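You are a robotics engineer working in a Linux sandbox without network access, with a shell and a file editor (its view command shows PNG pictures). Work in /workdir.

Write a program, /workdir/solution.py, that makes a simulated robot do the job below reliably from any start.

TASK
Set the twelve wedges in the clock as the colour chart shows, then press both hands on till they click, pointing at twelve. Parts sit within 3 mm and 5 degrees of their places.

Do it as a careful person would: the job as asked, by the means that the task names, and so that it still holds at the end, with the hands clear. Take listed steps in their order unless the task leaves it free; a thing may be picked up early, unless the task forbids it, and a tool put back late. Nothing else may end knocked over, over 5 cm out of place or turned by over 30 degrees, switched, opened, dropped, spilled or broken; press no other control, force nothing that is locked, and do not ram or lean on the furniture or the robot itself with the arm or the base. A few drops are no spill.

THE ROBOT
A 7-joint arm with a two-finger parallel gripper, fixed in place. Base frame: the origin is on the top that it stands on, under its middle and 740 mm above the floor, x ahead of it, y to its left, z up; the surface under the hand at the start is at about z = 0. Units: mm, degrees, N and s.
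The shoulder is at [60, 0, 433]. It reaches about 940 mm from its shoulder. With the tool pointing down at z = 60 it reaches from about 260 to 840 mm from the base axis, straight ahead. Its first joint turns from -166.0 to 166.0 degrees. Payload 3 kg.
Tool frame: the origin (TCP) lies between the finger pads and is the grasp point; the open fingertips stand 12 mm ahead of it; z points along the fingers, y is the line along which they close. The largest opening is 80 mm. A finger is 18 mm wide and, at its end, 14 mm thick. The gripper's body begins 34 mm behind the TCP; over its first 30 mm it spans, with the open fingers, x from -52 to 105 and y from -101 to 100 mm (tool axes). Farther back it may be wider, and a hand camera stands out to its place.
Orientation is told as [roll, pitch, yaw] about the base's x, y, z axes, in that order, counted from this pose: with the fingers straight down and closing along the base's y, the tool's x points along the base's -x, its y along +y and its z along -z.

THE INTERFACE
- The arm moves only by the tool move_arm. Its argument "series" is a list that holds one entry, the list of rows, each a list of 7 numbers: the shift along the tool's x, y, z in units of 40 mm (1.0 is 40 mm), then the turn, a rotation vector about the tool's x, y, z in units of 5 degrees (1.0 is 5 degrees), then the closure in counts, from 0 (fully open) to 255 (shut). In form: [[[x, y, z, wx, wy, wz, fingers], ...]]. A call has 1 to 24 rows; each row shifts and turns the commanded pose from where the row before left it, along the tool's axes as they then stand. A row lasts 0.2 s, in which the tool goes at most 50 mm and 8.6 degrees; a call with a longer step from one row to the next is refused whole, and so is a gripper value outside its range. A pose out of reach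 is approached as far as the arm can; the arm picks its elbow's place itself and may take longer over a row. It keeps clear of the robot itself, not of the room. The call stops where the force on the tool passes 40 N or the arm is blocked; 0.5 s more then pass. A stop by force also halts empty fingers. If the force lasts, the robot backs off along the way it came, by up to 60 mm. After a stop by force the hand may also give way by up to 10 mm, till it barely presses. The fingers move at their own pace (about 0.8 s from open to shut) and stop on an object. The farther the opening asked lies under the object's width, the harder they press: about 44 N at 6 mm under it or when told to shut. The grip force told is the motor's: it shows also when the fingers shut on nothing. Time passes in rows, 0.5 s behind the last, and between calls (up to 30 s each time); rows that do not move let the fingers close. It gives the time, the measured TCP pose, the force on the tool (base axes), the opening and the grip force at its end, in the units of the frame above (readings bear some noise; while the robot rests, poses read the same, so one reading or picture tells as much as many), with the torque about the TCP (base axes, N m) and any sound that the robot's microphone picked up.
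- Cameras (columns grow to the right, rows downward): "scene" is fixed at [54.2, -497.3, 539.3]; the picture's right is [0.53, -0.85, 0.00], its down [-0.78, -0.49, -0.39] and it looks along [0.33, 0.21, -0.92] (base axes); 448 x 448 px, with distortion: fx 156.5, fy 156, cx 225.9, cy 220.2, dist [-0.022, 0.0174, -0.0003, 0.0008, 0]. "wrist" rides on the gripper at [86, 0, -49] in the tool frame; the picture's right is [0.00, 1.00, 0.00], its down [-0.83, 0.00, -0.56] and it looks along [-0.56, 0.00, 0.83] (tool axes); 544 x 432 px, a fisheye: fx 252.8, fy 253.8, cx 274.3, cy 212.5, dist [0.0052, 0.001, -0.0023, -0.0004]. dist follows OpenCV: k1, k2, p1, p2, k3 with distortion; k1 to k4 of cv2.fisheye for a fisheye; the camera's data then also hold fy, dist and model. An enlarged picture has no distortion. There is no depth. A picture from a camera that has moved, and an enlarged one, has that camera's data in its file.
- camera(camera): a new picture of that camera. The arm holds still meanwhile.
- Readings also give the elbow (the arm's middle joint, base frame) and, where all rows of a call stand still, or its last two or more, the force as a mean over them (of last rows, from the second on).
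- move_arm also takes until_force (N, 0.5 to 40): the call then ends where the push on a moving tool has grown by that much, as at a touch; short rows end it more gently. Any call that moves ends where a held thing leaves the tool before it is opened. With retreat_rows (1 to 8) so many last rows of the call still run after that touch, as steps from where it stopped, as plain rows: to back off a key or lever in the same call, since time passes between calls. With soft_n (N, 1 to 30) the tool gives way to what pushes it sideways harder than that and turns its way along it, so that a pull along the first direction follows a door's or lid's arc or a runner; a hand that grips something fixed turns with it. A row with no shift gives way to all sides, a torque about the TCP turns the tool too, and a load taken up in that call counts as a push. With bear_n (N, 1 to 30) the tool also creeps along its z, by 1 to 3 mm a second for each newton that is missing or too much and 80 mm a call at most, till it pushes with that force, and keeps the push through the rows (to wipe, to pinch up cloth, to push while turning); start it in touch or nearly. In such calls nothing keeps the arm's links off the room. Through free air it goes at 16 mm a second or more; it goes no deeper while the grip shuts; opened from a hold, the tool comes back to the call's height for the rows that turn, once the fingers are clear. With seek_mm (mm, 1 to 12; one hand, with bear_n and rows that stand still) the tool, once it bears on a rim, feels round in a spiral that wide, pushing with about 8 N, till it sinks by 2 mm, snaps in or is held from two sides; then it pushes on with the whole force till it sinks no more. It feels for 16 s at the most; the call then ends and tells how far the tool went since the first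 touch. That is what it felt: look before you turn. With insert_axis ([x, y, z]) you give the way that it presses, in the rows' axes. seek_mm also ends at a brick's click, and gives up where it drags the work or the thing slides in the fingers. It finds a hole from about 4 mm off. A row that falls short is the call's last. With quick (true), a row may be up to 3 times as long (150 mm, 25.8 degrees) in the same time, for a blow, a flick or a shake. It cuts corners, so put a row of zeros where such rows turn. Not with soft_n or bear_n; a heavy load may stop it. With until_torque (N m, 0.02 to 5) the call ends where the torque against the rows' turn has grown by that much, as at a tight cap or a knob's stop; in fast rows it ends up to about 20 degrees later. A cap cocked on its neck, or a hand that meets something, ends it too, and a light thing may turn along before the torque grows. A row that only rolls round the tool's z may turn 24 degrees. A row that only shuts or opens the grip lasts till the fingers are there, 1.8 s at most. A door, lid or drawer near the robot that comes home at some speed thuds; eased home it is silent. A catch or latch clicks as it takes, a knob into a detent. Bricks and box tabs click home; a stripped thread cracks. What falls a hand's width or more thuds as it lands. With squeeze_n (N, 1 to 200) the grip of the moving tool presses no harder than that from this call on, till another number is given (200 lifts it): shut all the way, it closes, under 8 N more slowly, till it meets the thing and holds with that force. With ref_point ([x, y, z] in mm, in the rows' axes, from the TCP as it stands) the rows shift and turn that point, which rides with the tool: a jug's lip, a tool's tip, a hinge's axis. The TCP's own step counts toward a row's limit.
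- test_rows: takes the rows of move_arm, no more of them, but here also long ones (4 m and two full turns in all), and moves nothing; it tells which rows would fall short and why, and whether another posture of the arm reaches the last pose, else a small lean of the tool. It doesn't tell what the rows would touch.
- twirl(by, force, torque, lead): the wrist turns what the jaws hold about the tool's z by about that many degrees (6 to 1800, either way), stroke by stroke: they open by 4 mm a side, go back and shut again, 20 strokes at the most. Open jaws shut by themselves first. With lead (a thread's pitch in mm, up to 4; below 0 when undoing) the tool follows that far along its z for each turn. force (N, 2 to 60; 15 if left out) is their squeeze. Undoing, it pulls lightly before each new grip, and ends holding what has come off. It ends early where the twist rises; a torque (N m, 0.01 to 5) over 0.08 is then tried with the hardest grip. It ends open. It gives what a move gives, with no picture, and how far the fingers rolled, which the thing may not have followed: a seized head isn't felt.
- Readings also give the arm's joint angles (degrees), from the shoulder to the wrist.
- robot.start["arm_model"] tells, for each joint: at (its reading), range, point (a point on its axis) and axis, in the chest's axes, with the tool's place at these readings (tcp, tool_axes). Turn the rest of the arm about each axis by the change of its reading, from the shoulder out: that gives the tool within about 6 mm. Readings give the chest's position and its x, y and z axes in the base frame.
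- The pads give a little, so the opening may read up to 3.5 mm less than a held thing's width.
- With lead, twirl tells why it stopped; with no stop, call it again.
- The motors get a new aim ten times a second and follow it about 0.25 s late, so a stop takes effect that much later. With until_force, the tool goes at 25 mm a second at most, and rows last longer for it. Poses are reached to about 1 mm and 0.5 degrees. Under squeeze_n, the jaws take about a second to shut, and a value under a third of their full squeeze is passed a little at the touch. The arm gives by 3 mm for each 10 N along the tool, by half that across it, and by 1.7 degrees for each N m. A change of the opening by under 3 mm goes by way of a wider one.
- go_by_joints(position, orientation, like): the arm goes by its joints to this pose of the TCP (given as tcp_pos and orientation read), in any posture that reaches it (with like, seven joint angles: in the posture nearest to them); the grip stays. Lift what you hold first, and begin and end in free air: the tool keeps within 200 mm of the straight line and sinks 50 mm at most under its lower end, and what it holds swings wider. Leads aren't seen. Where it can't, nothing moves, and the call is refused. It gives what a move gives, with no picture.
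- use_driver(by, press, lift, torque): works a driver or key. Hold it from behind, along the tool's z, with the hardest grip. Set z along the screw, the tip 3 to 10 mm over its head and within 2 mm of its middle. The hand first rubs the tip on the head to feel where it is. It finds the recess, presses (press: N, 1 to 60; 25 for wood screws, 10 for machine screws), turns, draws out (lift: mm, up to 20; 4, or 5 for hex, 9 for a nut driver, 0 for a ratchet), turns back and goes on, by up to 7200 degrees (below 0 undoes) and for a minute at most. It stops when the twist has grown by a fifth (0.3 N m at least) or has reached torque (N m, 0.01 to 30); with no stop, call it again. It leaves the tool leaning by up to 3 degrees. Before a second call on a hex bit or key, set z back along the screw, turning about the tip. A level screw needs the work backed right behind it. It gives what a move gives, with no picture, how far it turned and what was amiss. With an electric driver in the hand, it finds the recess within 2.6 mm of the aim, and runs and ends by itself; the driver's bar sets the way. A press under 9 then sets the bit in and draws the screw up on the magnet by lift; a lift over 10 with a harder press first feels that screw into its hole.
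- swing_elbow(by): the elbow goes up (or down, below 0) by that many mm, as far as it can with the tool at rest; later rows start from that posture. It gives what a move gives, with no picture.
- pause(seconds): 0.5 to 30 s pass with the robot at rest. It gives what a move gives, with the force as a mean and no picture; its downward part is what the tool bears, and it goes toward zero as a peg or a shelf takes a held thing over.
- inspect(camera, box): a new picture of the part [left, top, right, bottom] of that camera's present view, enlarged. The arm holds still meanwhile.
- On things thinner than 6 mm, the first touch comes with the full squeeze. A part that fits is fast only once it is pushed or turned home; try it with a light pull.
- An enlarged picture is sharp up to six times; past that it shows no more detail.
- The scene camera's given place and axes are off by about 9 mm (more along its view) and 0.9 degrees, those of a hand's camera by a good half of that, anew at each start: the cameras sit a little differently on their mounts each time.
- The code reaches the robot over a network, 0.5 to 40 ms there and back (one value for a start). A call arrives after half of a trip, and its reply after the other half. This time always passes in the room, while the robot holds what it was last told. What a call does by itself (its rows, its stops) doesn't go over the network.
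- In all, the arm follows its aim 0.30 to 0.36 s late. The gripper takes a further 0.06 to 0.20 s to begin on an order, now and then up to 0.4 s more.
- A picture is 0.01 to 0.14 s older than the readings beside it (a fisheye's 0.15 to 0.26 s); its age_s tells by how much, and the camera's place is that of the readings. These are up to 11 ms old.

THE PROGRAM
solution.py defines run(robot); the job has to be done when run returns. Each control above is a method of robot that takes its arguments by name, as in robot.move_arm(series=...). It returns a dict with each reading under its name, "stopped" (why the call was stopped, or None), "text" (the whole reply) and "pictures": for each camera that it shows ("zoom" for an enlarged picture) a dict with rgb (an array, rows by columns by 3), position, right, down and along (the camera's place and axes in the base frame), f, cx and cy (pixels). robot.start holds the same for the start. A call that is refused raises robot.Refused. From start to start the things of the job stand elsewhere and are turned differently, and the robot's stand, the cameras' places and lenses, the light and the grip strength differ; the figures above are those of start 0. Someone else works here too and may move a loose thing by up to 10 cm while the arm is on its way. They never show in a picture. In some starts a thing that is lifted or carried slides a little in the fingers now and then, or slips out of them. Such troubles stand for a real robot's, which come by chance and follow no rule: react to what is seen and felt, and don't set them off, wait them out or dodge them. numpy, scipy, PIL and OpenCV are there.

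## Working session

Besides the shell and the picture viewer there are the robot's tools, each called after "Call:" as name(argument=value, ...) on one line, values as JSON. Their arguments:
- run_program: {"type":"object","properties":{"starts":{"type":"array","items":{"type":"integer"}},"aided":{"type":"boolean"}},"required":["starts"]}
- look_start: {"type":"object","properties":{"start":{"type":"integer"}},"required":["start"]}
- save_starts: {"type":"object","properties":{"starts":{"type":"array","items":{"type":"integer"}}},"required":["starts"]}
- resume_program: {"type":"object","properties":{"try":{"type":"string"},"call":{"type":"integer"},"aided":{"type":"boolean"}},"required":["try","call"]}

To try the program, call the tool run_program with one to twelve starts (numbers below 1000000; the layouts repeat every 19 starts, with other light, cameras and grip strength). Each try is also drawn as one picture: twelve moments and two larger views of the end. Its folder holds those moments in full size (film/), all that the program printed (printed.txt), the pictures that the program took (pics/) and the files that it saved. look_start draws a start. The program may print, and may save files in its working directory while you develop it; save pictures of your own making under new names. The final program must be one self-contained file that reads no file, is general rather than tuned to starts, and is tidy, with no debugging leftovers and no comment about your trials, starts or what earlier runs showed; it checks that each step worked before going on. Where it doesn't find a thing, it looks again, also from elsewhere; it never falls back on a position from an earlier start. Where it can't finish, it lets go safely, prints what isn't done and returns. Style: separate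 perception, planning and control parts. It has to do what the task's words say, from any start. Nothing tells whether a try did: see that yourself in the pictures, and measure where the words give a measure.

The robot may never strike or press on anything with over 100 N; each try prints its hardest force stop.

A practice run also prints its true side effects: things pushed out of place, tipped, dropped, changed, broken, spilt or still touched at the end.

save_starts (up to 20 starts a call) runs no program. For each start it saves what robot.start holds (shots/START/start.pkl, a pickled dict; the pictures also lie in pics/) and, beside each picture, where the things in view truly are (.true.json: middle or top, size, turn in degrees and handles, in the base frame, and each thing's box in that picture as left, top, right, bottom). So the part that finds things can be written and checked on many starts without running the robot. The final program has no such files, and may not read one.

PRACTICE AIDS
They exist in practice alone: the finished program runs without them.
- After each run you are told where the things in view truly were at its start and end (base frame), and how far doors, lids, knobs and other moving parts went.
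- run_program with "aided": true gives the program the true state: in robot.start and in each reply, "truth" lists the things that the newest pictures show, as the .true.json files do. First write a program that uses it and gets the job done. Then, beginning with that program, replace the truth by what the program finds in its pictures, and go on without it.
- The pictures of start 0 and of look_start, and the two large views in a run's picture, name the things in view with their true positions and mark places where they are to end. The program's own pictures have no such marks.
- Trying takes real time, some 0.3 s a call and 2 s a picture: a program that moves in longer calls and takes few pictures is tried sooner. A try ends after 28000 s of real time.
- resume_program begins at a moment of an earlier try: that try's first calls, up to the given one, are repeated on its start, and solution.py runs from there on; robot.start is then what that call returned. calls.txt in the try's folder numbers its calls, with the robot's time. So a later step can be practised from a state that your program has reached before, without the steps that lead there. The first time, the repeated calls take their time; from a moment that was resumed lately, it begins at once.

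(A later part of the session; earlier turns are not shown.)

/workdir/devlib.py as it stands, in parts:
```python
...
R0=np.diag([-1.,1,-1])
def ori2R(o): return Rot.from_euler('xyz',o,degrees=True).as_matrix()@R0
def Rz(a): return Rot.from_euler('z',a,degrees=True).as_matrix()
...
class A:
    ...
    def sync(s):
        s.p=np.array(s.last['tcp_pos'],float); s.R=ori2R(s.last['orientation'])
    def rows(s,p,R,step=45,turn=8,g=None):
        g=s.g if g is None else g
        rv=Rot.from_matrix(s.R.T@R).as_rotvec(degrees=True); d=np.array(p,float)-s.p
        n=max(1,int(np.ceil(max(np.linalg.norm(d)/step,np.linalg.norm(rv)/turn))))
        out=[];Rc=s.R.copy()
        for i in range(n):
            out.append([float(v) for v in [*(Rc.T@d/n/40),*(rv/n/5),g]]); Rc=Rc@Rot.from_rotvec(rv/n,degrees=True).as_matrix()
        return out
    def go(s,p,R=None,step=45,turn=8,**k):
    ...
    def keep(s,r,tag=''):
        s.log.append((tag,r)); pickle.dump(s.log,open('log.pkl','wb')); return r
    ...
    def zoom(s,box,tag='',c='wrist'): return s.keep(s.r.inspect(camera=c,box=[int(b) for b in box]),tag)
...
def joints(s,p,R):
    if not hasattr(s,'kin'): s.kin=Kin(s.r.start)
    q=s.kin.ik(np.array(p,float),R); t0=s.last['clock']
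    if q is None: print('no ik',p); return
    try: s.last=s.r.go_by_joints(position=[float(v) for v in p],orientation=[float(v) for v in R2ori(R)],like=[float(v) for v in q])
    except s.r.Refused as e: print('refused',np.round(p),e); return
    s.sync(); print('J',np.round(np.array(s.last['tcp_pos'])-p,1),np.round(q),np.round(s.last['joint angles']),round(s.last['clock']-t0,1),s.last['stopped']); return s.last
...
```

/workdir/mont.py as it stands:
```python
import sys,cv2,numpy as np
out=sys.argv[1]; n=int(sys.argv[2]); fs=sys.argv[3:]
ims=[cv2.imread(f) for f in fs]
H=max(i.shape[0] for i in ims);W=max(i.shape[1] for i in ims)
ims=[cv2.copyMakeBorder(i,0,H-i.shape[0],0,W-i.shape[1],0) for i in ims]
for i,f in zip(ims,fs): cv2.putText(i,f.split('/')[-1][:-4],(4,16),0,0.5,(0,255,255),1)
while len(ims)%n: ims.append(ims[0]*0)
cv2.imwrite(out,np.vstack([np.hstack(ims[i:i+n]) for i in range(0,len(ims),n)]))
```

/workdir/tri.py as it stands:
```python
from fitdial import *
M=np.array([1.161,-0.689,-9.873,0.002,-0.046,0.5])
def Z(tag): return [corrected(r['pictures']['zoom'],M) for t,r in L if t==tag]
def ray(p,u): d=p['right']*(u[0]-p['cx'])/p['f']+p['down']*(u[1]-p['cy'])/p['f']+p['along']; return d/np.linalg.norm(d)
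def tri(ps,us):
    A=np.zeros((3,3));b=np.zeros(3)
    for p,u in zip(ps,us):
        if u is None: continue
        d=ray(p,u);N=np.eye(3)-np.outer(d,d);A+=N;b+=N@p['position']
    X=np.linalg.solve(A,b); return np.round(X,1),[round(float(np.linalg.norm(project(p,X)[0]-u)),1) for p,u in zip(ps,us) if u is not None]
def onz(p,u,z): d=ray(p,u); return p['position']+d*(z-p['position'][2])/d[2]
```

View /workdir/v/a.png

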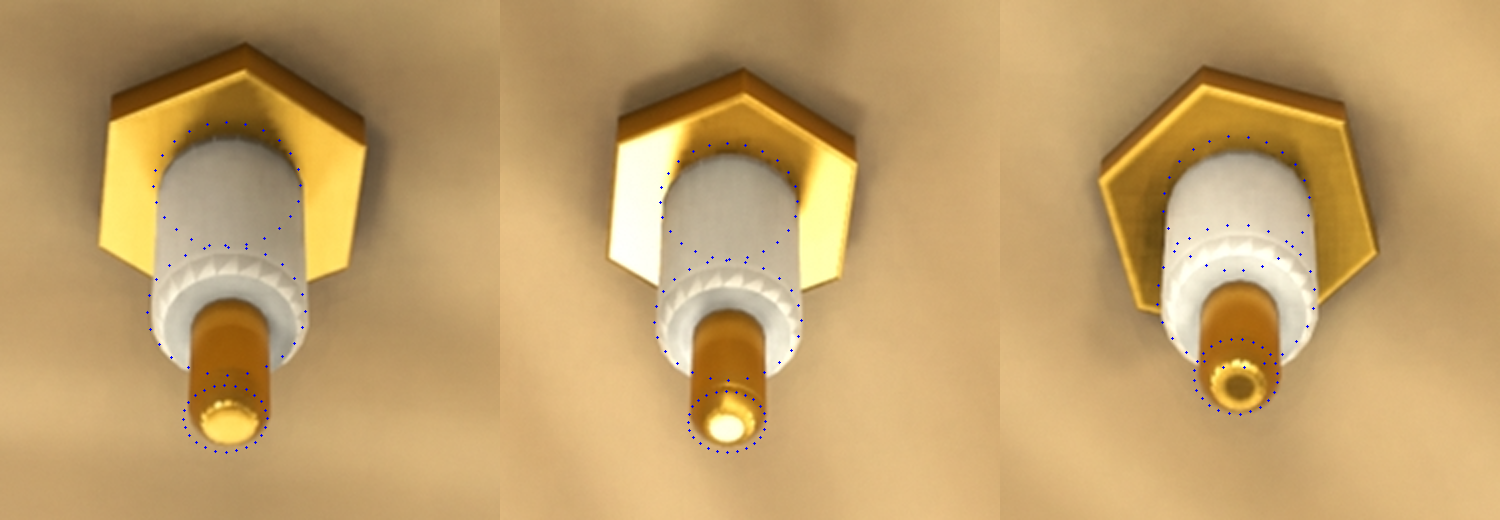

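View /workdir/v/b.png

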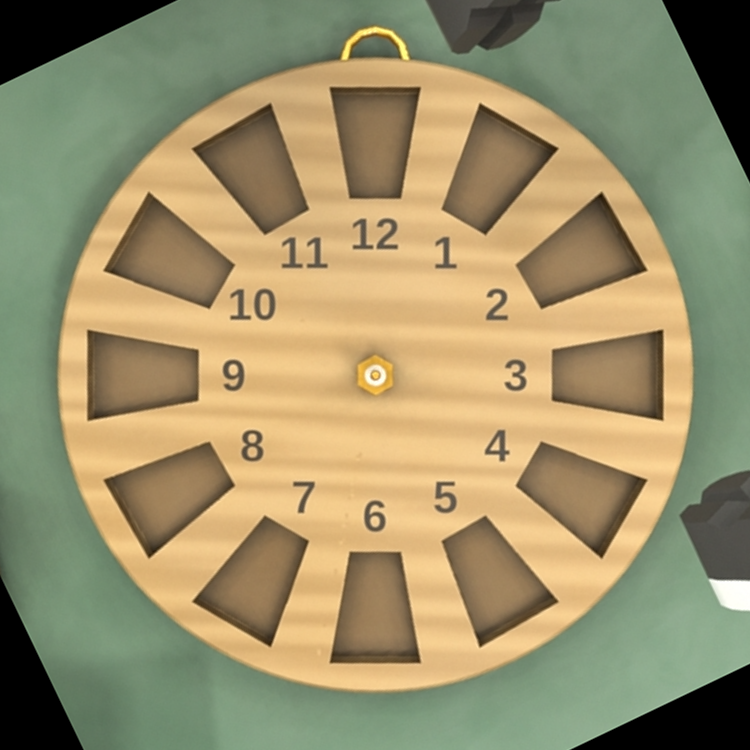

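```bash
cd /workdir
cat > solution.py <<'E'
import sys,os,time; sys.path.insert(0,'/workdir')
from devlib import *
def run(robot):
    a=A(robot)
    c=np.array([299.725,-212.574,25.7]); a12=-6.43
    def mv(rows,**k):
        r=a.last=robot.move_arm(series=[rows],**k); a.sync()
        print('  mv',r['tcp_pos'],r['orientation'],'F',r['contact_force'],'T',r['wrist_torque'],'gap',r['finger_gap'],r['gripper_force'],r['stopped'],r['clock'],[l for l in r['text'].split('\n') if l.split(':')[0] not in('clock','tcp_pos','orientation','contact_force','wrist_torque','finger_gap','gripper_force','joint angles','elbow','chest position','chest axes') and 'joints allow' not in l]); return r
    def to(p,R,step=45,still=0,**k):
        print('to',np.round(p,2)); return mv(a.rows(p,R,step)+[[0,0,0,0,0,0,a.g]]*still,**k)
    def pic(tag):
        a.keep(robot.pause(seconds=.5),'pose'); a.zoom([134,152,414,432],tag)
    w=np.array([310.17,-426.83,30]); R=Rz(-91.8)@R0
    a.joints(w+[0,0,70],R)
    a.g=50
    to(w+[0,0,20],R); to(w+[0,0,20],R,still=2);pic('pre')
    for i in range(3): to(w,R,10,still=1)
    a.g=255; mv([[0,0,0,0,0,0,255]])
    pic('held')
    to(w+[0,0,80],R,20); pic('lifted')
    ang=a12-150; P=c+Rz(ang)@[92.95,0,14]; R=Rz(ang-90)@R0
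    a.joints(P+[0,0,70],R)
    for i in range(4): to(P+[0,0,11],R,20,still=1)
    pic('hover')
    to(P+[0,0,-2],R,2,until_force=6)
    pic('in')
    a.g=80; mv([[0,0,0,0,0,0,80]])
    to(a.p+[0,0,40],R,20); pic('after')
    a.joints(a.p+[0,0,80],R)
    # hour hand
    h=np.array([382.9,131.0,21.5]); d=np.degrees(np.arctan2(110.5-131,353.8-382.9)); R=Rz(d+180)@R0
    a.joints([380,-100,200],R0)
    a.joints(h+[0,0,70],R)
    a.g=130
    to(h+[0,0,20],R); 
    for i in range(2): to(h,R,10,still=1)
    pic('hpre')
    a.g=255; mv([[0,0,0,0,0,0,255]])
    pic('hheld')
    to(h+[0,0,130],R,20); pic('hlifted')
    R=Rz(a12+180)@R0; P=np.r_[c[:2],29+13.5]
    a.joints([380,-100,200],R0)
    a.joints(P+[0,0,80],R)
    for i in range(3): to(P+[0,0,24],R,20,still=1)
    pic('hhover')
    for f in (5,5,5,10,10):
        to(P+[0,0,-3],R,2,until_force=f)
    pic('hin')
    a.g=130; mv([[0,0,0,0,0,0,130]])
    to(a.p+[0,0,40],R,20); pic('hafter')
E
```

```text
(no output)
```

Call:
run_program(starts=[0])

```text
start 0: the program ran to its end; ended at 72 s after 59 calls; force stops 0; side effects: none; picture: runs/008_start0/film.png
truly, at the start (base frame, mm): clock dial middle [310.0, -214.0, 25.0], turned -96.0 degrees; yellow wedge middle [179.0, -529.0, 16.0], turned -5.0 degrees; orange wedge middle [266.0, -15.0, 19.0], turned 151.0 degrees; red wedge middle [328.0, -636.0, 11.0], turned 90.0 degrees; pink wedge middle [317.0, 77.0, 19.0], turned -86.0 degrees; purple wedge middle [234.0, 191.0, 15.0], turned 173.0 degrees; blue wedge middle [310.0, -427.0, 19.0], turned -92.0 degrees; teal wedge middle [368.0, 3.0, 19.0], turned 126.0 degrees; green wedge middle [145.0, -429.0, 11.0], turned 147.0 degrees; brown wedge middle [246.0, 96.0, 19.0], turned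 128.0 degrees; black wedge middle [299.0, -502.0, 19.0], turned -32.0 degrees; grey wedge middle [308.0, 144.0, 19.0], turned -80.0 degrees; white wedge middle [100.0, -612.0, 11.0], turned -99.0 degrees; hour hand middle [371.0, 123.0, 14.0], turned 125.0 degrees; minute hand middle [373.0, -559.0, 15.0], turned -151.0 degrees; wedge board middle [315.0, -495.0, 4.0], turned -90.0 degrees
truly, at the end (base frame, mm): clock dial middle [309.0, -213.0, 25.0], turned -96.0 degrees; yellow wedge middle [179.0, -529.0, 16.0], turned -5.0 degrees; orange wedge middle [266.0, -15.0, 19.0], turned 151.0 degrees; red wedge middle [328.0, -636.0, 11.0], turned 90.0 degrees; pink wedge middle [317.0, 77.0, 19.0], turned -86.0 degrees; purple wedge middle [234.0, 191.0, 15.0], turned 173.0 degrees; blue wedge middle [215.0, -250.0, 31.0], turned 114.0 degrees; teal wedge middle [368.0, 3.0, 19.0], turned 126.0 degrees; green wedge middle [145.0, -429.0, 11.0], turned 147.0 degrees; brown wedge middle [246.0, 96.0, 19.0], turned 128.0 degrees; black wedge middle [299.0, -502.0, 19.0], turned -32.0 degrees; grey wedge middle [308.0, 144.0, 19.0], turned -80.0 degrees; white wedge middle [100.0, -612.0, 11.0], turned -99.0 degrees; hour hand middle [313.0, -214.0, 35.0], turned -97.0 degrees; minute hand middle [373.0, -559.0, 15.0], turned -151.0 degrees; wedge board middle [315.0, -495.0, 4.0], turned -90.0 degrees
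9 []
to [ 299.73 -212.57   39.5 ]
  mv [299.5, -212.1, 43.0] [0.1, -0.1, 173.3] F [-0.9, -0.1, -0.3] T [0.01, 0.01, -0.01] gap 17.0 44.1 stopped in row 14: the force on the tool changed by as much as was asked; the commanded pose now lies on the row's line, as far along as the tool got 63.4 ["stopped in row 14: the force on the tool changed by as much as was asked; the commanded pose now lies on the row's line, as far along as the tool got"]
to [ 299.73 -212.57   39.5 ]
  mv [299.3, -212.2, 42.6] [-0.1, -0.1, 173.5] F [-0.3, 0.3, 0.6] T [-0.11, -0.07, 0.01] gap 17.0 44.4 stopped in row 2: the force on the tool changed by as much as was asked; the commanded pose now lies on the row's line, as far along as the tool got 64.4 ['heard: snap', "stopped in row 2: the force on the tool changed by as much as was asked; the commanded pose now lies on the row's line, as far along as the tool got"]
to [ 299.73 -212.57   39.5 ]
  mv [299.3, -212.2, 42.6] [-0.1, -0.2, 173.5] F [-0.6, 1.1, 0.7] T [-0.14, -0.02, -0.01] gap 17.0 44.1 stopped in row 2: the force on the tool changed by as much as was asked; the commanded pose now lies on the row's line, as far along as the tool got 65.4 ["stopped in row 2: the force on the tool changed by as much as was asked; the commanded pose now lies on the row's line, as far along as the tool got"]
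to [ 299.73 -212.57   39.5 ]
  mv [299.3, -212.2, 42.6] [0.0, 0.0, 173.7] F [-0.4, 1.3, 0.1] T [-0.12, 0.05, -0.03] gap 17.0 44.3 stopped in row 2: the force on the tool changed by as much as was asked; the commanded pose now lies on the row's line, as far along as the tool got 66.7 ["stopped in row 2: the force on the tool changed by as much as was asked; the commanded pose now lies on the row's line, as far along as the tool got"]
to [ 299.73 -212.57   39.5 ]
  mv [299.3, -212.2, 42.6] [0.0, 0.0, 173.8] F [-0.4, 0.6, 1.3] T [-0.14, 0.03, -0.02] gap 16.8 44.1 stopped in row 2: the force on the tool changed by as much as was asked; the commanded pose now lies on the row's line, as far along as the tool got 67.9 ["stopped in row 2: the force on the tool changed by as much as was asked; the commanded pose now lies on the row's line, as far along as the tool got"]
  mv [300.0, -212.1, 42.7] [-0.3, 0.4, 173.7] F [-0.4, -0.7, -0.9] T [0.0, -0.02, 0.0] gap 39.0 0.2 None 70.1 ['mean force: [-0.76, -0.16, -0.15]']
to [ 300.  -212.1   82.7]
  mv [299.7, -211.5, 83.3] [0.0, 0.0, 173.8] F [0.6, -0.5, 0.4] T [-0.01, 0.03, 0.04] gap 39.0 0.0 None 71.1 []
```

```bash
cd /workdir; grep -v '^to' runs/008_start0/printed.txt | head -34| sed 's/stopped in row.*got/STOP/' | cut -c1-190; python3 mont.py v/a.jpg 4 runs/008_start0/pics/*zoom*.png
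```

```text
J [ 0.  -0.3  0. ] [-60.  31.   0. 135.   0.  14.  32.] [-59.  31.  -0. 135.   1.  14.  31.] 2.9 None
  mv [309.8, -426.6, 49.2] [-0.1, 0.1, -91.9] F [0.4, -0.2, -0.4] T [-0.01, -0.03, -0.01] gap 63.9 0.0 None 3.9 []
  mv [310.2, -427.3, 50.6] [0.2, -0.3, -91.4] F [-0.5, 0.1, 0.9] T [0.0, -0.01, 0.04] gap 63.9 0.1 None 5.1 ['mean force: [-0.02, 0.25, 0.04]']
  mv [310.6, -426.2, 30.4] [0.0, 0.1, -91.9] F [-0.5, -0.8, 0.7] T [-0.03, 0.05, 0.01] gap 63.9 0.0 None 7.5 []
  mv [309.8, -426.5, 30.1] [0.0, 0.1, -91.9] F [0.4, 0.2, -0.4] T [0.04, -0.02, 0.03] gap 63.9 0.1 None 8.6 []
  mv [310.1, -427.3, 29.3] [0.0, 0.1, -91.9] F [0.0, -0.2, -0.2] T [-0.01, 0.0, -0.04] gap 63.9 0.2 None 9.6 []
  mv [310.1, -427.3, 29.3] [0.0, 0.1, -91.9] F [-0.6, -0.8, -0.5] T [-0.01, 0.01, -0.01] gap 43.0 43.9 None 11.4 ['mean force: [-0.07, -0.05, 0.18]']
  mv [310.8, -427.2, 110.9] [0.0, 0.1, -91.9] F [0.9, -0.6, -0.9] T [0.01, -0.01, 0.01] gap 43.0 43.8 None 14.1 []
J [-0.4 -0.1  0.3] [ -58.   18.    0.  170.    0.   -8. -172.] [ -55.   18.   -7.  170.  -16.   -8. -160.] 6.5 None
  mv [214.6, -248.8, 50.3] [0.1, -0.1, 113.8] F [-0.4, 0.3, 0.7] T [0.0, -0.02, -0.01] gap 43.0 44.1 None 22.0 []
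  mv [215.2, -250.3, 50.2] [0.1, -0.1, 113.8] F [0.3, 0.0, 0.0] T [0.02, -0.04, 0.01] gap 43.0 44.6 None 23.0 []
  mv [214.7, -249.3, 51.1] [0.0, 0.4, 113.3] F [1.2, 0.0, -0.4] T [0.03, 0.01, -0.01] gap 43.0 43.2 None 24.0 []
  mv [213.9, -250.1, 51.1] [-0.4, -0.2, 113.3] F [0.5, -0.6, -0.5] T [0.0, 0.0, -0.01] gap 43.0 43.8 None 25.1 []
  mv [214.7, -250.1, 41.3] [0.0, -0.1, 113.8] F [-0.5, 0.3, 0.7] T [0.0, 0.01, -0.01] gap 43.0 43.2 STOP"]
  mv [214.7, -250.1, 41.2] [0.0, -0.1, 113.8] F [-0.8, 0.1, 0.0] T [-0.02, -0.01, 0.04] gap 55.1 0.1 None 30.8 ['mean force: [0.0, 0.02, 0.24]']
  mv [214.7, -249.6, 81.1] [0.0, -0.1, 113.8] F [0.4, -0.4, 0.3] T [-0.01, 0.05, 0.01] gap 55.1 0.1 None 31.8 []
no ik [ 214.7 -249.6  161.1]
J [-0.1 -0.6  0. ] [-17.  -4.  -0. 168.  -0.  16. -17.] [-15.  -4.  -3. 168.  -2.  16. -16.] 5.2 None
J [-0.2  0.5 -0.1] [ 22.  24.   0. 160.  -0.  -4. -13.] [ 22.  24.   0. 160.   1.  -4. -14.] 1.9 None
  mv [383.3, 130.6, 41.3] [0.1, 0.1, 35.1] F [-0.8, 0.0, 0.2] T [0.0, -0.01, 0.02] gap 39.3 0.1 None 39.9 []
  mv [383.1, 131.1, 21.5] [0.0, 0.0, 35.1] F [-0.1, 0.0, -0.1] T [-0.01, -0.02, 0.0] gap 39.3 0.0 None 41.1 []
  mv [383.0, 131.0, 21.5] [0.0, 0.0, 35.1] F [0.1, 0.0, 0.6] T [0.0, -0.01, -0.01] gap 39.3 0.1 None 42.1 []
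  mv [383.0, 131.0, 21.5] [0.0, 0.0, 35.6] F [0.4, 0.2, -0.7] T [0.03, 0.01, 0.02] gap 17.0 43.4 None 44.2 ['mean force: [0.32, 0.1, -0.02]']
  mv [381.9, 130.9, 151.5] [0.0, -0.1, 35.1] F [0.1, -0.1, 0.7] T [-0.01, -0.03, 0.01] gap 17.0 43.9 None 47.3 []
J [-0.4  0.3 -0.4] [-17.  -4.  -0. 168.  -0.  16. -17.] [-17.  -4.  -1. 168.  -0.  16. -17.] 2.9 None
J [-0.  -0.4  0.4] [ -43.   15.   -1.  166.  -11.   -2. -207.] [ -44.   15.   -2.  166.  -18.   -2. -202.] 5.2 None
  mv [299.7, -212.4, 65.6] [0.1, -0.1, 173.8] F [-0.3, 0.9, -0.1] T [0.02, 0.02, -0.02] gap 17.0 44.1 None 56.8 []
  mv [299.6, -212.6, 66.6] [-0.2, 0.3, 173.8] F [0.1, -1.2, 0.2] T [-0.02, -0.01, 0.03] gap 17.0 44.0 None 57.9 []
  mv [299.8, -212.5, 66.6] [0.1, -0.1, 173.3] F [0.4, 0.1, 0.3] T [0.01, -0.02, 0.01] gap 17.0 44.5 None 58.9 []
  mv [299.5, -212.1, 43.0] [0.1, -0.1, 173.3] F [-0.9, -0.1, -0.3] T [0.01, 0.01, -0.01] gap 17.0 44.1 STOP"]
  mv [299.3, -212.2, 42.6] [-0.1, -0.1, 173.5] F [-0.3, 0.3, 0.6] T [-0.11, -0.07, 0.01] gap 17.0 44.4 STOP"]
  mv [299.3, -212.2, 42.6] [-0.1, -0.2, 173.5] F [-0.6, 1.1, 0.7] T [-0.14, -0.02, -0.01] gap 17.0 44.1 STOP"]
  mv [299.3, -212.2, 42.6] [0.0, 0.0, 173.7] F [-0.4, 1.3, 0.1] T [-0.12, 0.05, -0.03] gap 17.0 44.3 STOP"]
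  mv [299.3, -212.2, 42.6] [0.0, 0.0, 173.8] F [-0.4, 0.6, 1.3] T [-0.14, 0.03, -0.02] gap 16.8 44.1 STOP"]
```

View /workdir/v/a.jpg

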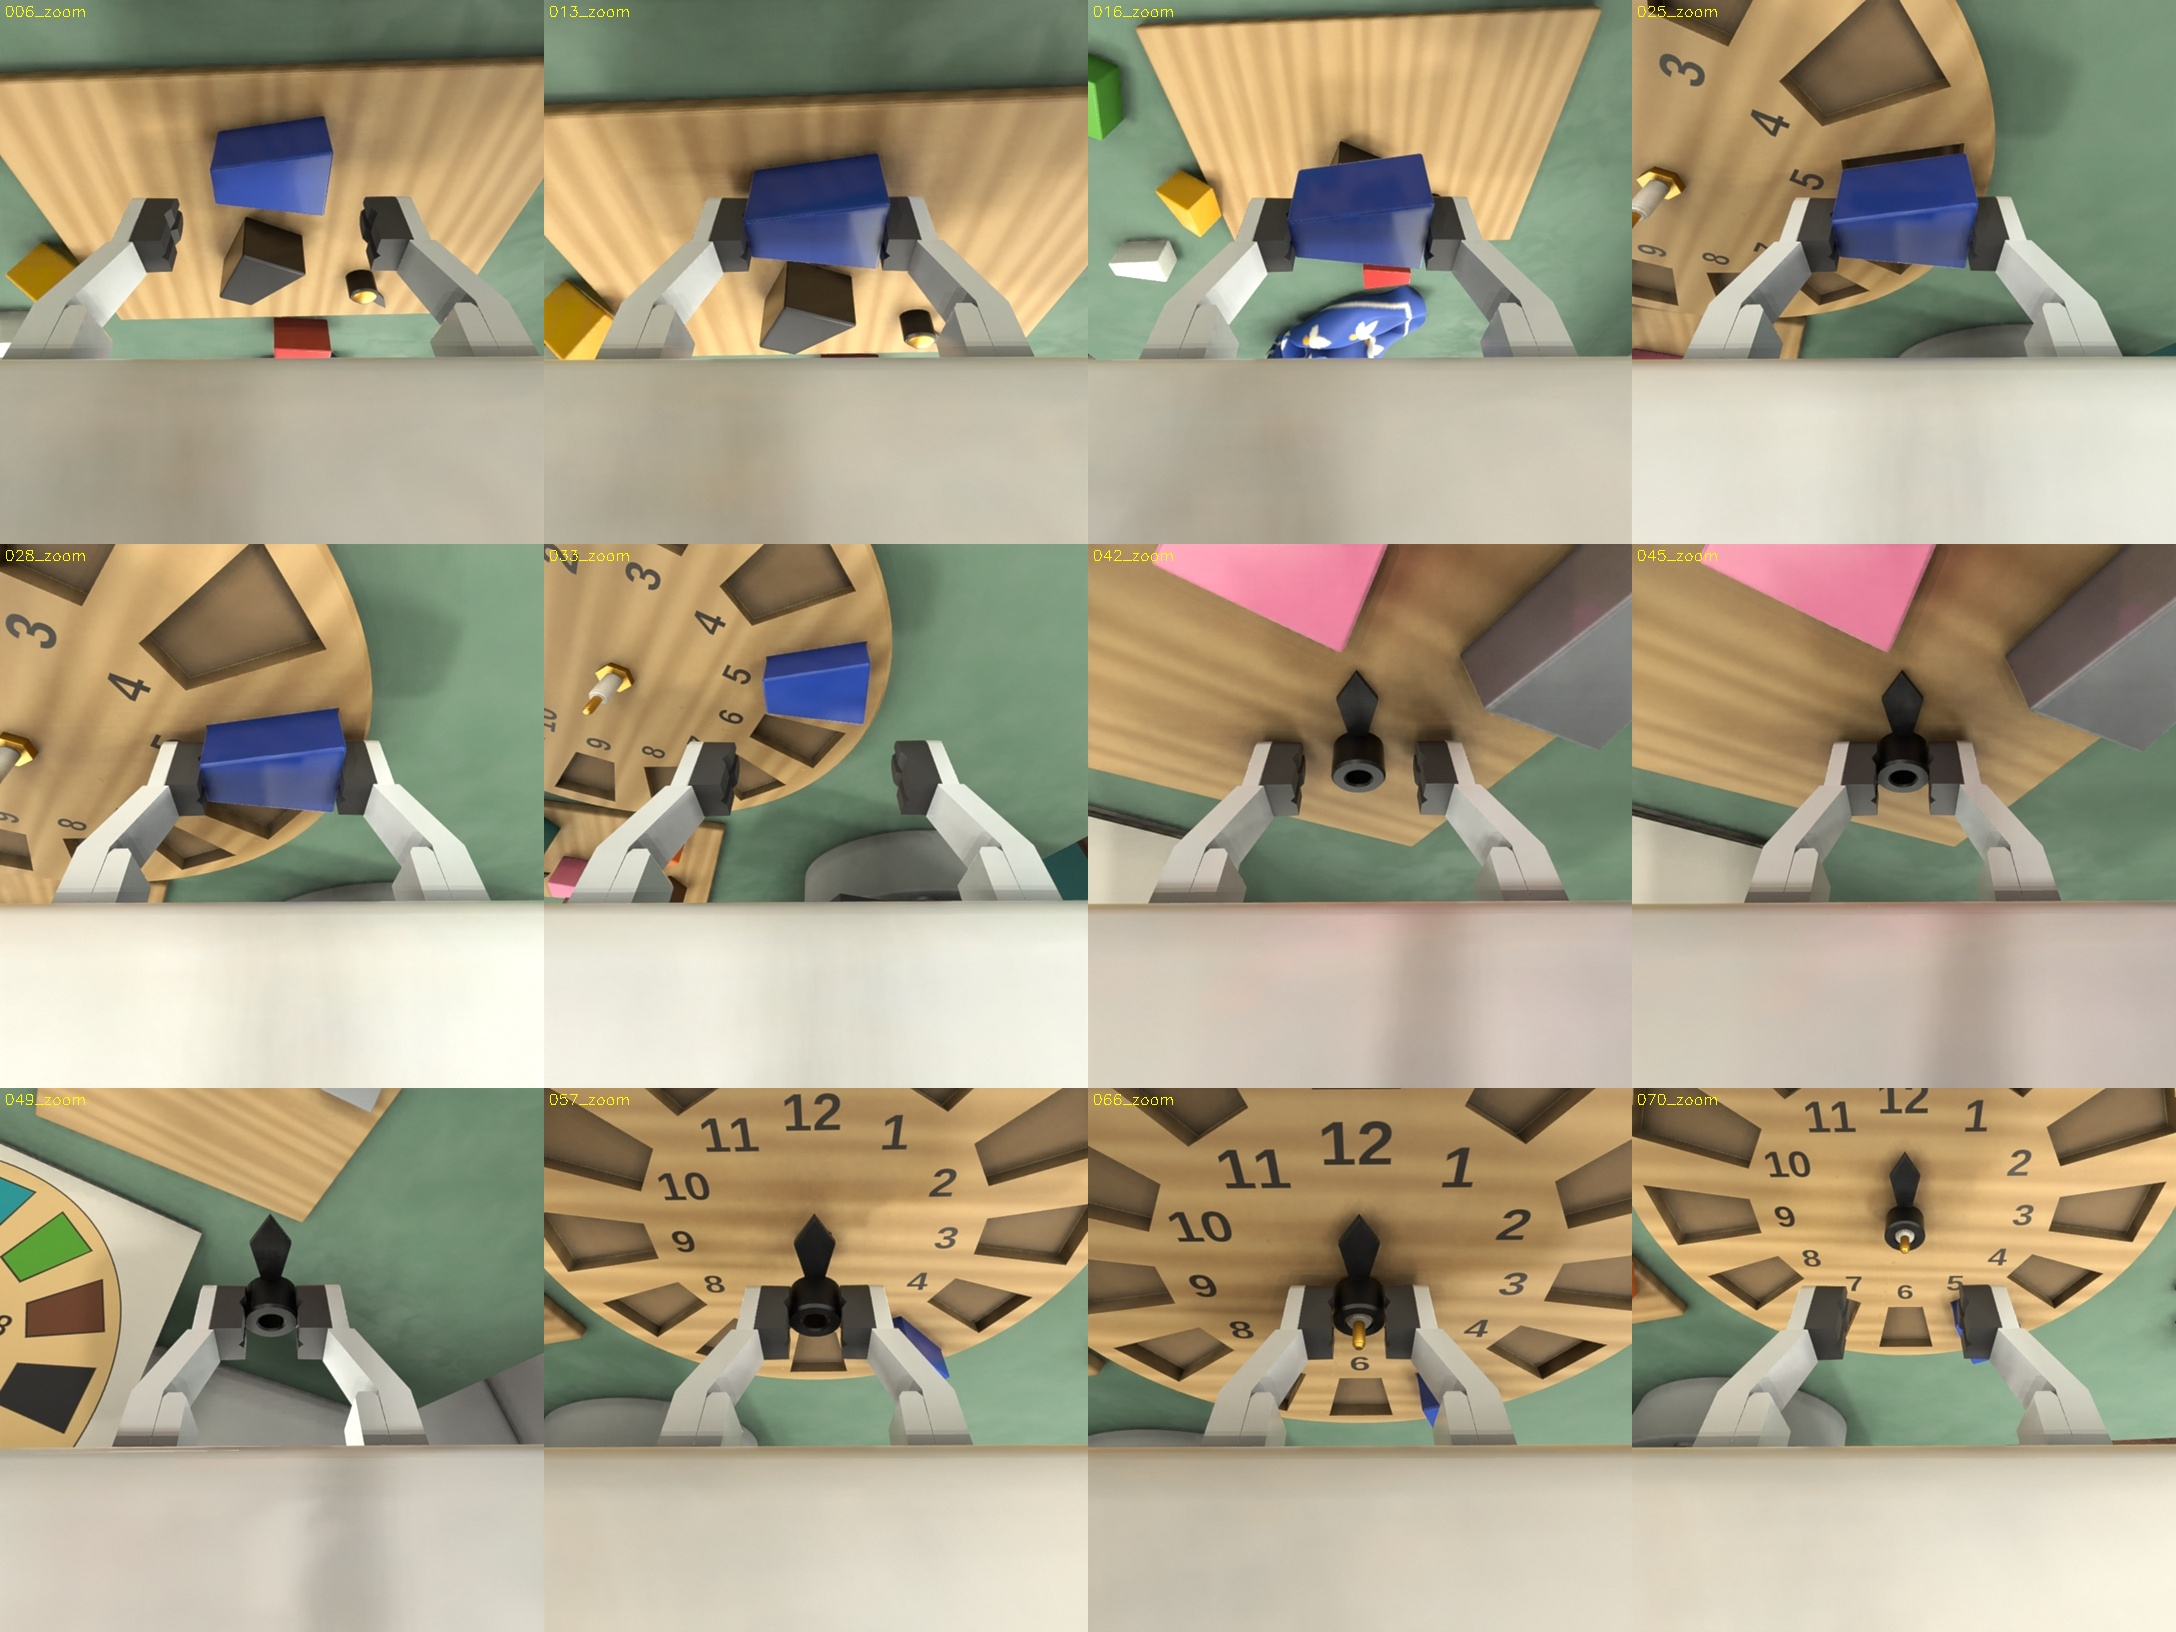

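```bash
cd /workdir
cat > solution.py <<'E'
import sys,os,time; sys.path.insert(0,'/workdir')
from devlib import *
def run(robot):
    a=A(robot)
    rng=np.random.default_rng(0)
    for P,yaw in [([300,-213,60],-60),([500,-300,60],30)]:
        R=Rz(yaw)@R0; p=np.array(P,float)
        a.joints(p,R)
        def rep(tag,r):
            e=Rot.from_matrix(ori2R(r['orientation'])@R.T).as_rotvec(degrees=True)
            return tag+' '+str(np.round(np.array(r['tcp_pos'])-p,1))+str(np.round(e,1))
        print(rep('J',a.last),rep('pause',robot.pause(seconds=.5)),rep('pause',robot.pause(seconds=1)))
        for d in [[0,0,-10],[0,0,-5],[.5,0,0],[.5,0,0],[-.5,0,0],[0,.3,0],[0,-.3,0],[0,0,-2],[0,0,-2],[0,0,20],[20,0,0],[0,0,-15]]:
            p=p+d; r=robot.move_arm(series=[[[*map(float,R.T@d/40),0,0,0,0]]]); print(d,rep('',r),rep('pause',robot.pause(seconds=.5)))
        for i in range(2):
            p=p+[.3,0,0]; t=a.last['clock']; r=a.last=robot.go_by_joints(position=list(p),orientation=[0,0,yaw],like=r['joint angles']); print(rep('J',r),rep('pause',robot.pause(seconds=.5)),r['clock']-t)
        a.sync(); a.go(a.p+[0,0,100])
E
```

```text
(no output)
```

Call:
run_program(starts=[0], aided=true)

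```text
start 0: the program ran to its end; ended at 64 s after 64 calls; force stops 0; side effects: none; picture: runs/009_start0/film.png
truly, at the start (base frame, mm): clock dial middle [310.0, -214.0, 25.0], turned -96.0 degrees; yellow wedge middle [179.0, -529.0, 16.0], turned -5.0 degrees; orange wedge middle [266.0, -15.0, 19.0], turned 151.0 degrees; red wedge middle [328.0, -636.0, 11.0], turned 90.0 degrees; pink wedge middle [317.0, 77.0, 19.0], turned -86.0 degrees; purple wedge middle [234.0, 191.0, 15.0], turned 173.0 degrees; blue wedge middle [310.0, -427.0, 19.0], turned -92.0 degrees; teal wedge middle [368.0, 3.0, 19.0], turned 126.0 degrees; green wedge middle [145.0, -429.0, 11.0], turned 147.0 degrees; brown wedge middle [246.0, 96.0, 19.0], turned 128.0 degrees; black wedge middle [299.0, -502.0, 19.0], turned -32.0 degrees; grey wedge middle [308.0, 144.0, 19.0], turned -80.0 degrees; white wedge middle [100.0, -612.0, 11.0], turned -99.0 degrees; hour hand middle [371.0, 123.0, 14.0], turned 125.0 degrees; minute hand middle [373.0, -559.0, 15.0], turned -151.0 degrees; wedge board middle [315.0, -495.0, 4.0], turned -90.0 degrees
truly, at the end (base frame, mm): clock dial middle [310.0, -214.0, 25.0], turned -96.0 degrees; yellow wedge middle [179.0, -529.0, 16.0], turned -5.0 degrees; orange wedge middle [266.0, -15.0, 19.0], turned 151.0 degrees; red wedge middle [328.0, -636.0, 11.0], turned 90.0 degrees; pink wedge middle [317.0, 77.0, 19.0], turned -86.0 degrees; purple wedge middle [234.0, 191.0, 15.0], turned 173.0 degrees; blue wedge middle [310.0, -427.0, 19.0], turned -92.0 degrees; teal wedge middle [368.0, 3.0, 19.0], turned 126.0 degrees; green wedge middle [145.0, -429.0, 11.0], turned 147.0 degrees; brown wedge middle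 [246.0, 96.0, 19.0], turned 128.0 degrees; black wedge middle [299.0, -502.0, 19.0], turned -32.0 degrees; grey wedge middle [308.0, 144.0, 19.0], turned -80.0 degrees; white wedge middle [100.0, -612.0, 11.0], turned -99.0 degrees; hour hand middle [371.0, 123.0, 14.0], turned 125.0 degrees; minute hand middle [373.0, -559.0, 15.0], turned -151.0 degrees; colour chart middle [600.0, -70.0, 133.0], turned -89.0 degrees
.1  0.2] pause [-0.9 -0.2 -0.2][-0.  -0.1  0.2]
[-0.5, 0, 0]  [-0.4 -0.2 -0.2][-0.  -0.1  0.2] pause [-0.4 -0.2 -0.2][-0.  -0.1  0.2]
[0, 0.3, 0]  [-0.8  0.3  0. ][-0.  -0.1  0.2] pause [-0.8  0.3  0. ][-0.  -0.1  0.2]
[0, -0.3, 0]  [-0.2 -0.2  0. ][-0.  -0.1  0.2] pause [-0.2 -0.1  0. ][-0.  -0.1  0.2]
[0, 0, -2]  [-0.3 -0.3 -0.4][-0.  -0.1  0.2] pause [-0.3 -0.4 -0.2][-0.  -0.1  0.2]
[0, 0, -2]  [-0.1 -0.3 -0.2][-0.  -0.1  0.2] pause [-0.2 -0.3 -0.2][-0.  -0.1  0.2]
[0, 0, 20]  [-0.7 -0.3  0.2][-0.  -0.1  0.2] pause [-0.5 -0.4  0.1][-0.  -0.1  0.2]
[20, 0, 0]  [-1.2  0.  -0.4][0.  0.  0.1] pause [-1.3  0.1 -0.3][-0.  -0.1  0.2]
[0, 0, -15]  [-1.   0.  -0.1][-0.  -0.1  0.2] pause [-1.1  0.   0. ][-0.  -0.1  0.2]
J [-0.1 -0.4  0.1][-0.  -0.1  0.2] pause [-0.1 -0.4  0.1][-0.  -0.1  0.2] 25.3
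J [-0.4 -0.4  0.1][-0.  -0.1  0.2] pause [-0.4 -0.4  0.1][-0.  -0.1  0.2] 1.8000000000000007
go [ 320.7 -213.4  146.1] -> [320.7, -212.7, 146.2] [0.1, -0.1, -59.8] F [-1.1, -0.3, 0.3] None t 31.8 []
J [ 0.2 -0.2  0. ] [-34.  41.   0. 125.   0.  14. -64.] [-35.  41.   0. 124.  -1.  15. -63.] 2.6 None
J [ 0.2 -0.2  0. ][ 0.2  0.3 -0.1] pause [0.2 0.  0.2][ 0.1  0.2 -0.2] pause [0.2 0.  0.2][ 0.1  0.2 -0.2]
[0, 0, -10]  [0.1 0.1 0.4][ 0.1  0.2 -0.2] pause [-0.1  0.2  0.1][ 0.1  0.2 -0.2]
[0, 0, -5]  [ 0.2  0.1 -0.4][ 0.1  0.3 -0.2] pause [ 0.2  0.1 -0.2][ 0.1  0.2 -0.2]
[0.5, 0, 0]  [-0.3  0.1 -0.2][ 0.1  0.2 -0.2] pause [-0.3  0.1 -0.2][ 0.1  0.2 -0.2]
[0.5, 0, 0]  [ 0.2  0.6 -0.3][ 0.1  0.2 -0.2] pause [ 0.1  0.6 -0.3][ 0.1  0.2 -0.2]
[-0.5, 0, 0]  [ 0.6  0.6 -0.3][ 0.1  0.2 -0.2] pause [ 0.6  0.6 -0.3][ 0.1  0.2 -0.2]
[0, 0.3, 0]  [ 0.6  0.3 -0.3][ 0.1  0.2 -0.2] pause [ 0.6  0.3 -0.3][ 0.1  0.2 -0.2]
[0, -0.3, 0]  [ 0.7  0.6 -0.3][ 0.1  0.2 -0.2] pause [ 0.6  0.6 -0.3][ 0.1  0.2 -0.2]
[0, 0, -2]  [ 0.1 -1.1 -0.1][ 0.1  0.2 -0.2] pause [-0.2 -0.4  0. ][ 0.1  0.2 -0.2]
[0, 0, -2]  [-0.1 -0.3  0.2][ 0.2  0.1 -0.2] pause [-0.3 -0.2  0. ][ 0.2  0.1 -0.3]
[0, 0, 20]  [ 0.9 -0.1  0.2][ 0.1  0.2 -0.2] pause [ 0.8 -0.2 -0.1][ 0.1  0.2 -0.2]
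[20, 0, 0]  [-1.7 -0.2  1. ][ 0.1 -0.6 -0.1] pause [-1.6 -0.3  0.8][ 0.1 -0.8 -0.1]
[0, 0, -15]  [-1.7 -3.1  7.2][ 0.2 -2.2 -0.1] pause [-1.7 -3.1  7. ][ 0.2 -2.2 -0.1]
J [-1.8 -3.   6.7][ 0.3 -2.3 -0.1] pause [-1.8 -3.   6.7][ 0.3 -2.3 -0.1] 25.4
J [-1.9 -2.9  6.6][ 0.3 -2.3 -0.1] pause [-1.9 -2.9  6.6][ 0.3 -2.3 -0.1] 1.8000000000000043
go [ 519.2 -302.9  152.6] -> [524.1, -300.5, 146.0] [0.0, 0.1, 29.9] F [0.3, -0.9, -0.2] None t 63.8 []
```

```bash
cd /workdir; cat runs/009*/printed.txt | head -18
```

```text
J [ 0.3 -0.2  0.3] [-42.  31.   0. 161.   0. -12.  18.] [-44.  32.   4. 161.  10. -13.  10.] 2.5 None
J [ 0.3 -0.2  0.3][-0.  -0.1  0.1] pause [ 0.3 -0.2  0.3][-0.  -0.1  0.2] pause [ 0.3 -0.2  0.3][-0.  -0.1  0.2]
[0, 0, -10]  [ 0.   0.  -0.6][ 0.1 -0.1  0.2] pause [ 0.1 -0.1 -0.4][-0.  -0.1  0.2]
[0, 0, -5]  [ 0.2 -0.4 -0.1][-0.  -0.1  0.2] pause [ 0.1 -0.2 -0.2][-0.  -0.1  0.2]
[0.5, 0, 0]  [-0.4 -0.2 -0.2][-0.  -0.1  0.2] pause [-0.4 -0.2 -0.2][-0.  -0.1  0.2]
[0.5, 0, 0]  [-0.9 -0.2 -0.2][-0.  -0.1  0.2] pause [-0.9 -0.2 -0.2][-0.  -0.1  0.2]
[-0.5, 0, 0]  [-0.4 -0.2 -0.2][-0.  -0.1  0.2] pause [-0.4 -0.2 -0.2][-0.  -0.1  0.2]
[0, 0.3, 0]  [-0.8  0.3  0. ][-0.  -0.1  0.2] pause [-0.8  0.3  0. ][-0.  -0.1  0.2]
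[0, -0.3, 0]  [-0.2 -0.2  0. ][-0.  -0.1  0.2] pause [-0.2 -0.1  0. ][-0.  -0.1  0.2]
[0, 0, -2]  [-0.3 -0.3 -0.4][-0.  -0.1  0.2] pause [-0.3 -0.4 -0.2][-0.  -0.1  0.2]
[0, 0, -2]  [-0.1 -0.3 -0.2][-0.  -0.1  0.2] pause [-0.2 -0.3 -0.2][-0.  -0.1  0.2]
[0, 0, 20]  [-0.7 -0.3  0.2][-0.  -0.1  0.2] pause [-0.5 -0.4  0.1][-0.  -0.1  0.2]
[20, 0, 0]  [-1.2  0.  -0.4][0.  0.  0.1] pause [-1.3  0.1 -0.3][-0.  -0.1  0.2]
[0, 0, -15]  [-1.   0.  -0.1][-0.  -0.1  0.2] pause [-1.1  0.   0. ][-0.  -0.1  0.2]
J [-0.1 -0.4  0.1][-0.  -0.1  0.2] pause [-0.1 -0.4  0.1][-0.  -0.1  0.2] 25.3
J [-0.4 -0.4  0.1][-0.  -0.1  0.2] pause [-0.4 -0.4  0.1][-0.  -0.1  0.2] 1.8000000000000007
go [ 320.7 -213.4  146.1] -> [320.7, -212.7, 146.2] [0.1, -0.1, -59.8] F [-1.1, -0.3, 0.3] None t 31.8 []
J [ 0.2 -0.2  0. ] [-34.  41.   0. 125.   0.  14. -64.] [-35.  41.   0. 124.  -1.  15. -63.] 2.6 None
```

```bash
cd /workdir
sed -n '18,26p' runs/008_start0/calls.txt; cat >> devlib.py <<'E'
STD=('clock','tcp_pos','orientation','contact_force','wrist_torque','finger_gap','gripper_force','joint angles','elbow','chest position','chest axes')
def extra(r): return [l[:150] for l in r['text'].split('\n') if l.split(':')[0] not in STD and 'joints allow' not in l]
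E
cat > solution.py <<'E'
import sys,os,time; sys.path.insert(0,'/workdir')
from devlib import *
def run(robot):
    a=A(robot); a.g=255
    c=np.array([299.725,-212.574,25.7]); a12=-6.43
    def mv(rows,**k):
        r=a.last=robot.move_arm(series=[rows],**k); a.sync(); return r
    def to(p,R,step=45,still=0,**k):
        return mv(a.rows(p,R,step)+[[0,0,0,0,0,0,a.g]]*still,**k)
    ang=a12-150; P=c+Rz(ang)@[92.95,0,15.5]; R=Rz(ang-90)@R0
    def err(): return np.round(Rz(-ang)@(a.p-P),1)
    for off,dy in [([.7,0],0),([0,.7],0),([1.2,0],0),([-1.2,0],0),([0,1.2],0),([0,0],2.5),([2,0],0),([0,-2],0)]:
        Q=P+Rz(ang)@[*off,0]; RR=Rz(dy)@R
        to(Q+[0,0,8],RR); to(Q+[0,0,8],RR); e0=err()
        r=to(Q+[0,0,-2],RR,1.5,until_force=4); print(off,dy,e0,err(),r['clock'])
        if err()[2]>2:
            r=mv([[0,0,0,0,0,0,255]]*3,bear_n=6,seek_mm=3); print('   seek',err(),r['clock'],extra(r))
        to(a.p+[0,0,8],a.R,2)
E
```

```text
18 24.0 s move_arm
19 25.1 s move_arm
20 26.1 s pause
21 26.1 s inspect
22 28.1 s move_arm
23 29.1 s pause
24 29.1 s inspect
25 30.8 s move_arm
26 31.8 s move_arm
```

Call:
resume_program(try="runs/008_start0", call=23)

```text
start 0: the program ran to its end; ended at 115 s after 37 calls; force stops 0; side effects: clock blue is still touched; picture: runs/010_start0/film.png
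truly, at the start (base frame, mm): clock dial middle [310.0, -214.0, 25.0], turned -96.0 degrees; yellow wedge middle [179.0, -529.0, 16.0], turned -5.0 degrees; orange wedge middle [266.0, -15.0, 19.0], turned 151.0 degrees; red wedge middle [328.0, -636.0, 11.0], turned 90.0 degrees; pink wedge middle [317.0, 77.0, 19.0], turned -86.0 degrees; purple wedge middle [234.0, 191.0, 15.0], turned 173.0 degrees; blue wedge middle [310.0, -427.0, 19.0], turned -92.0 degrees; teal wedge middle [368.0, 3.0, 19.0], turned 126.0 degrees; green wedge middle [145.0, -429.0, 11.0], turned 147.0 degrees; brown wedge middle [246.0, 96.0, 19.0], turned 128.0 degrees; black wedge middle [299.0, -502.0, 19.0], turned -32.0 degrees; grey wedge middle [308.0, 144.0, 19.0], turned -80.0 degrees; white wedge middle [100.0, -612.0, 11.0], turned -99.0 degrees; hour hand middle [371.0, 123.0, 14.0], turned 125.0 degrees; minute hand middle [373.0, -559.0, 15.0], turned -151.0 degrees; wedge board middle [315.0, -495.0, 4.0], turned -90.0 degrees
truly, at the end (base frame, mm): clock dial middle [307.0, -216.0, 25.0], turned -95.0 degrees; yellow wedge middle [179.0, -529.0, 16.0], turned -5.0 degrees; red wedge middle [328.0, -636.0, 11.0], turned 90.0 degrees; pink wedge middle [317.0, 77.0, 19.0], turned -86.0 degrees; blue wedge middle [212.0, -250.0, 43.0], turned 113.0 degrees; teal wedge middle [368.0, 3.0, 19.0], turned 126.0 degrees; green wedge middle [145.0, -429.0, 11.0], turned 147.0 degrees; black wedge middle [299.0, -502.0, 19.0], turned -32.0 degrees; white wedge middle [100.0, -612.0, 11.0], turned -99.0 degrees; minute hand middle [373.0, -559.0, 15.0], turned -151.0 degrees; wedge board middle [315.0, -495.0, 4.0], turned -90.0 degrees; wedge board middle [322.0, 77.0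, 4.0], turned -83.0 degrees; colour chart middle [595.0, -74.0, 133.0], turned -88.0 degrees
[0.7, 0] 0 [0.7 0.4 8.4] [0.2 0.1 0.3] 32.8
[0, 0.7] 0 [-0.1  1.   7.8] [-0.   1.2  6. ] 37.1
   seek [0.5 0.3 0.2] 40.5 ['mean force: [0.15, 0.44, 4.13]', 'the tool went since the first touch: [-0.2, 1.1, -6.0]', 'stopped in row 3: it sank and bears again, or is held from two sides; the commanded pose is now the measured one']
[1.2, 0] 0 [ 0.5 -1.   8. ] [ 0.5 -0.4  1.6] 45.4
[-1.2, 0] 0 [-0.9 -0.4  8.2] [-1.3  0.5  6.1] 49.7
   seek [ 1.2  0.7 -0.1] 54.4 ['mean force: [-1.02, 1.42, 4.64]', 'the tool went since the first touch: [-2.2, -1.2, -5.9]', 'stopped in row 3: it sank and bears again, or is held from two sides; the commanded pose is now the measured one']
[0, 1.2] 0 [0.1 1.  8. ] [0.4 0.6 0.1] 59.6
[0, 0] 2.5 [-0.3 -0.1  8. ] [-0.2 -0.4  6.2] 64.0
   seek [3.2 2.4 0.3] 78.5 ['mean force: [-0.51, -0.01, 5.71]', 'the tool went since the first touch: [-1.8, -4.3, -5.9]', 'stopped in row 3: it sank and bears again, or is held from two sides; the commanded pose is now the measured one']
[2, 0] 0 [ 1.4 -0.6  8. ] [ 1.6 -0.6  6.2] 82.8
   seek [3.5 2.5 0.2] 91.9 ['mean force: [-0.64, -0.36, 5.56]', 'the tool went since the first touch: [-0.3, -3.3, -5.9]', 'stopped in row 3: it sank and bears again, or is held from two sides; the commanded pose is now the measured one']
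[0, -2] 0 [-0.4 -1.7  7.6] [ 0.6 -1.9  6. ] 96.2
   seek [ 2.3 -1.3  5.3] 113.4 ['mean force: [-0.78, -0.28, 6.17]', 'the tool went since the first touch: [-1.4, -0.9, -0.6]']
```

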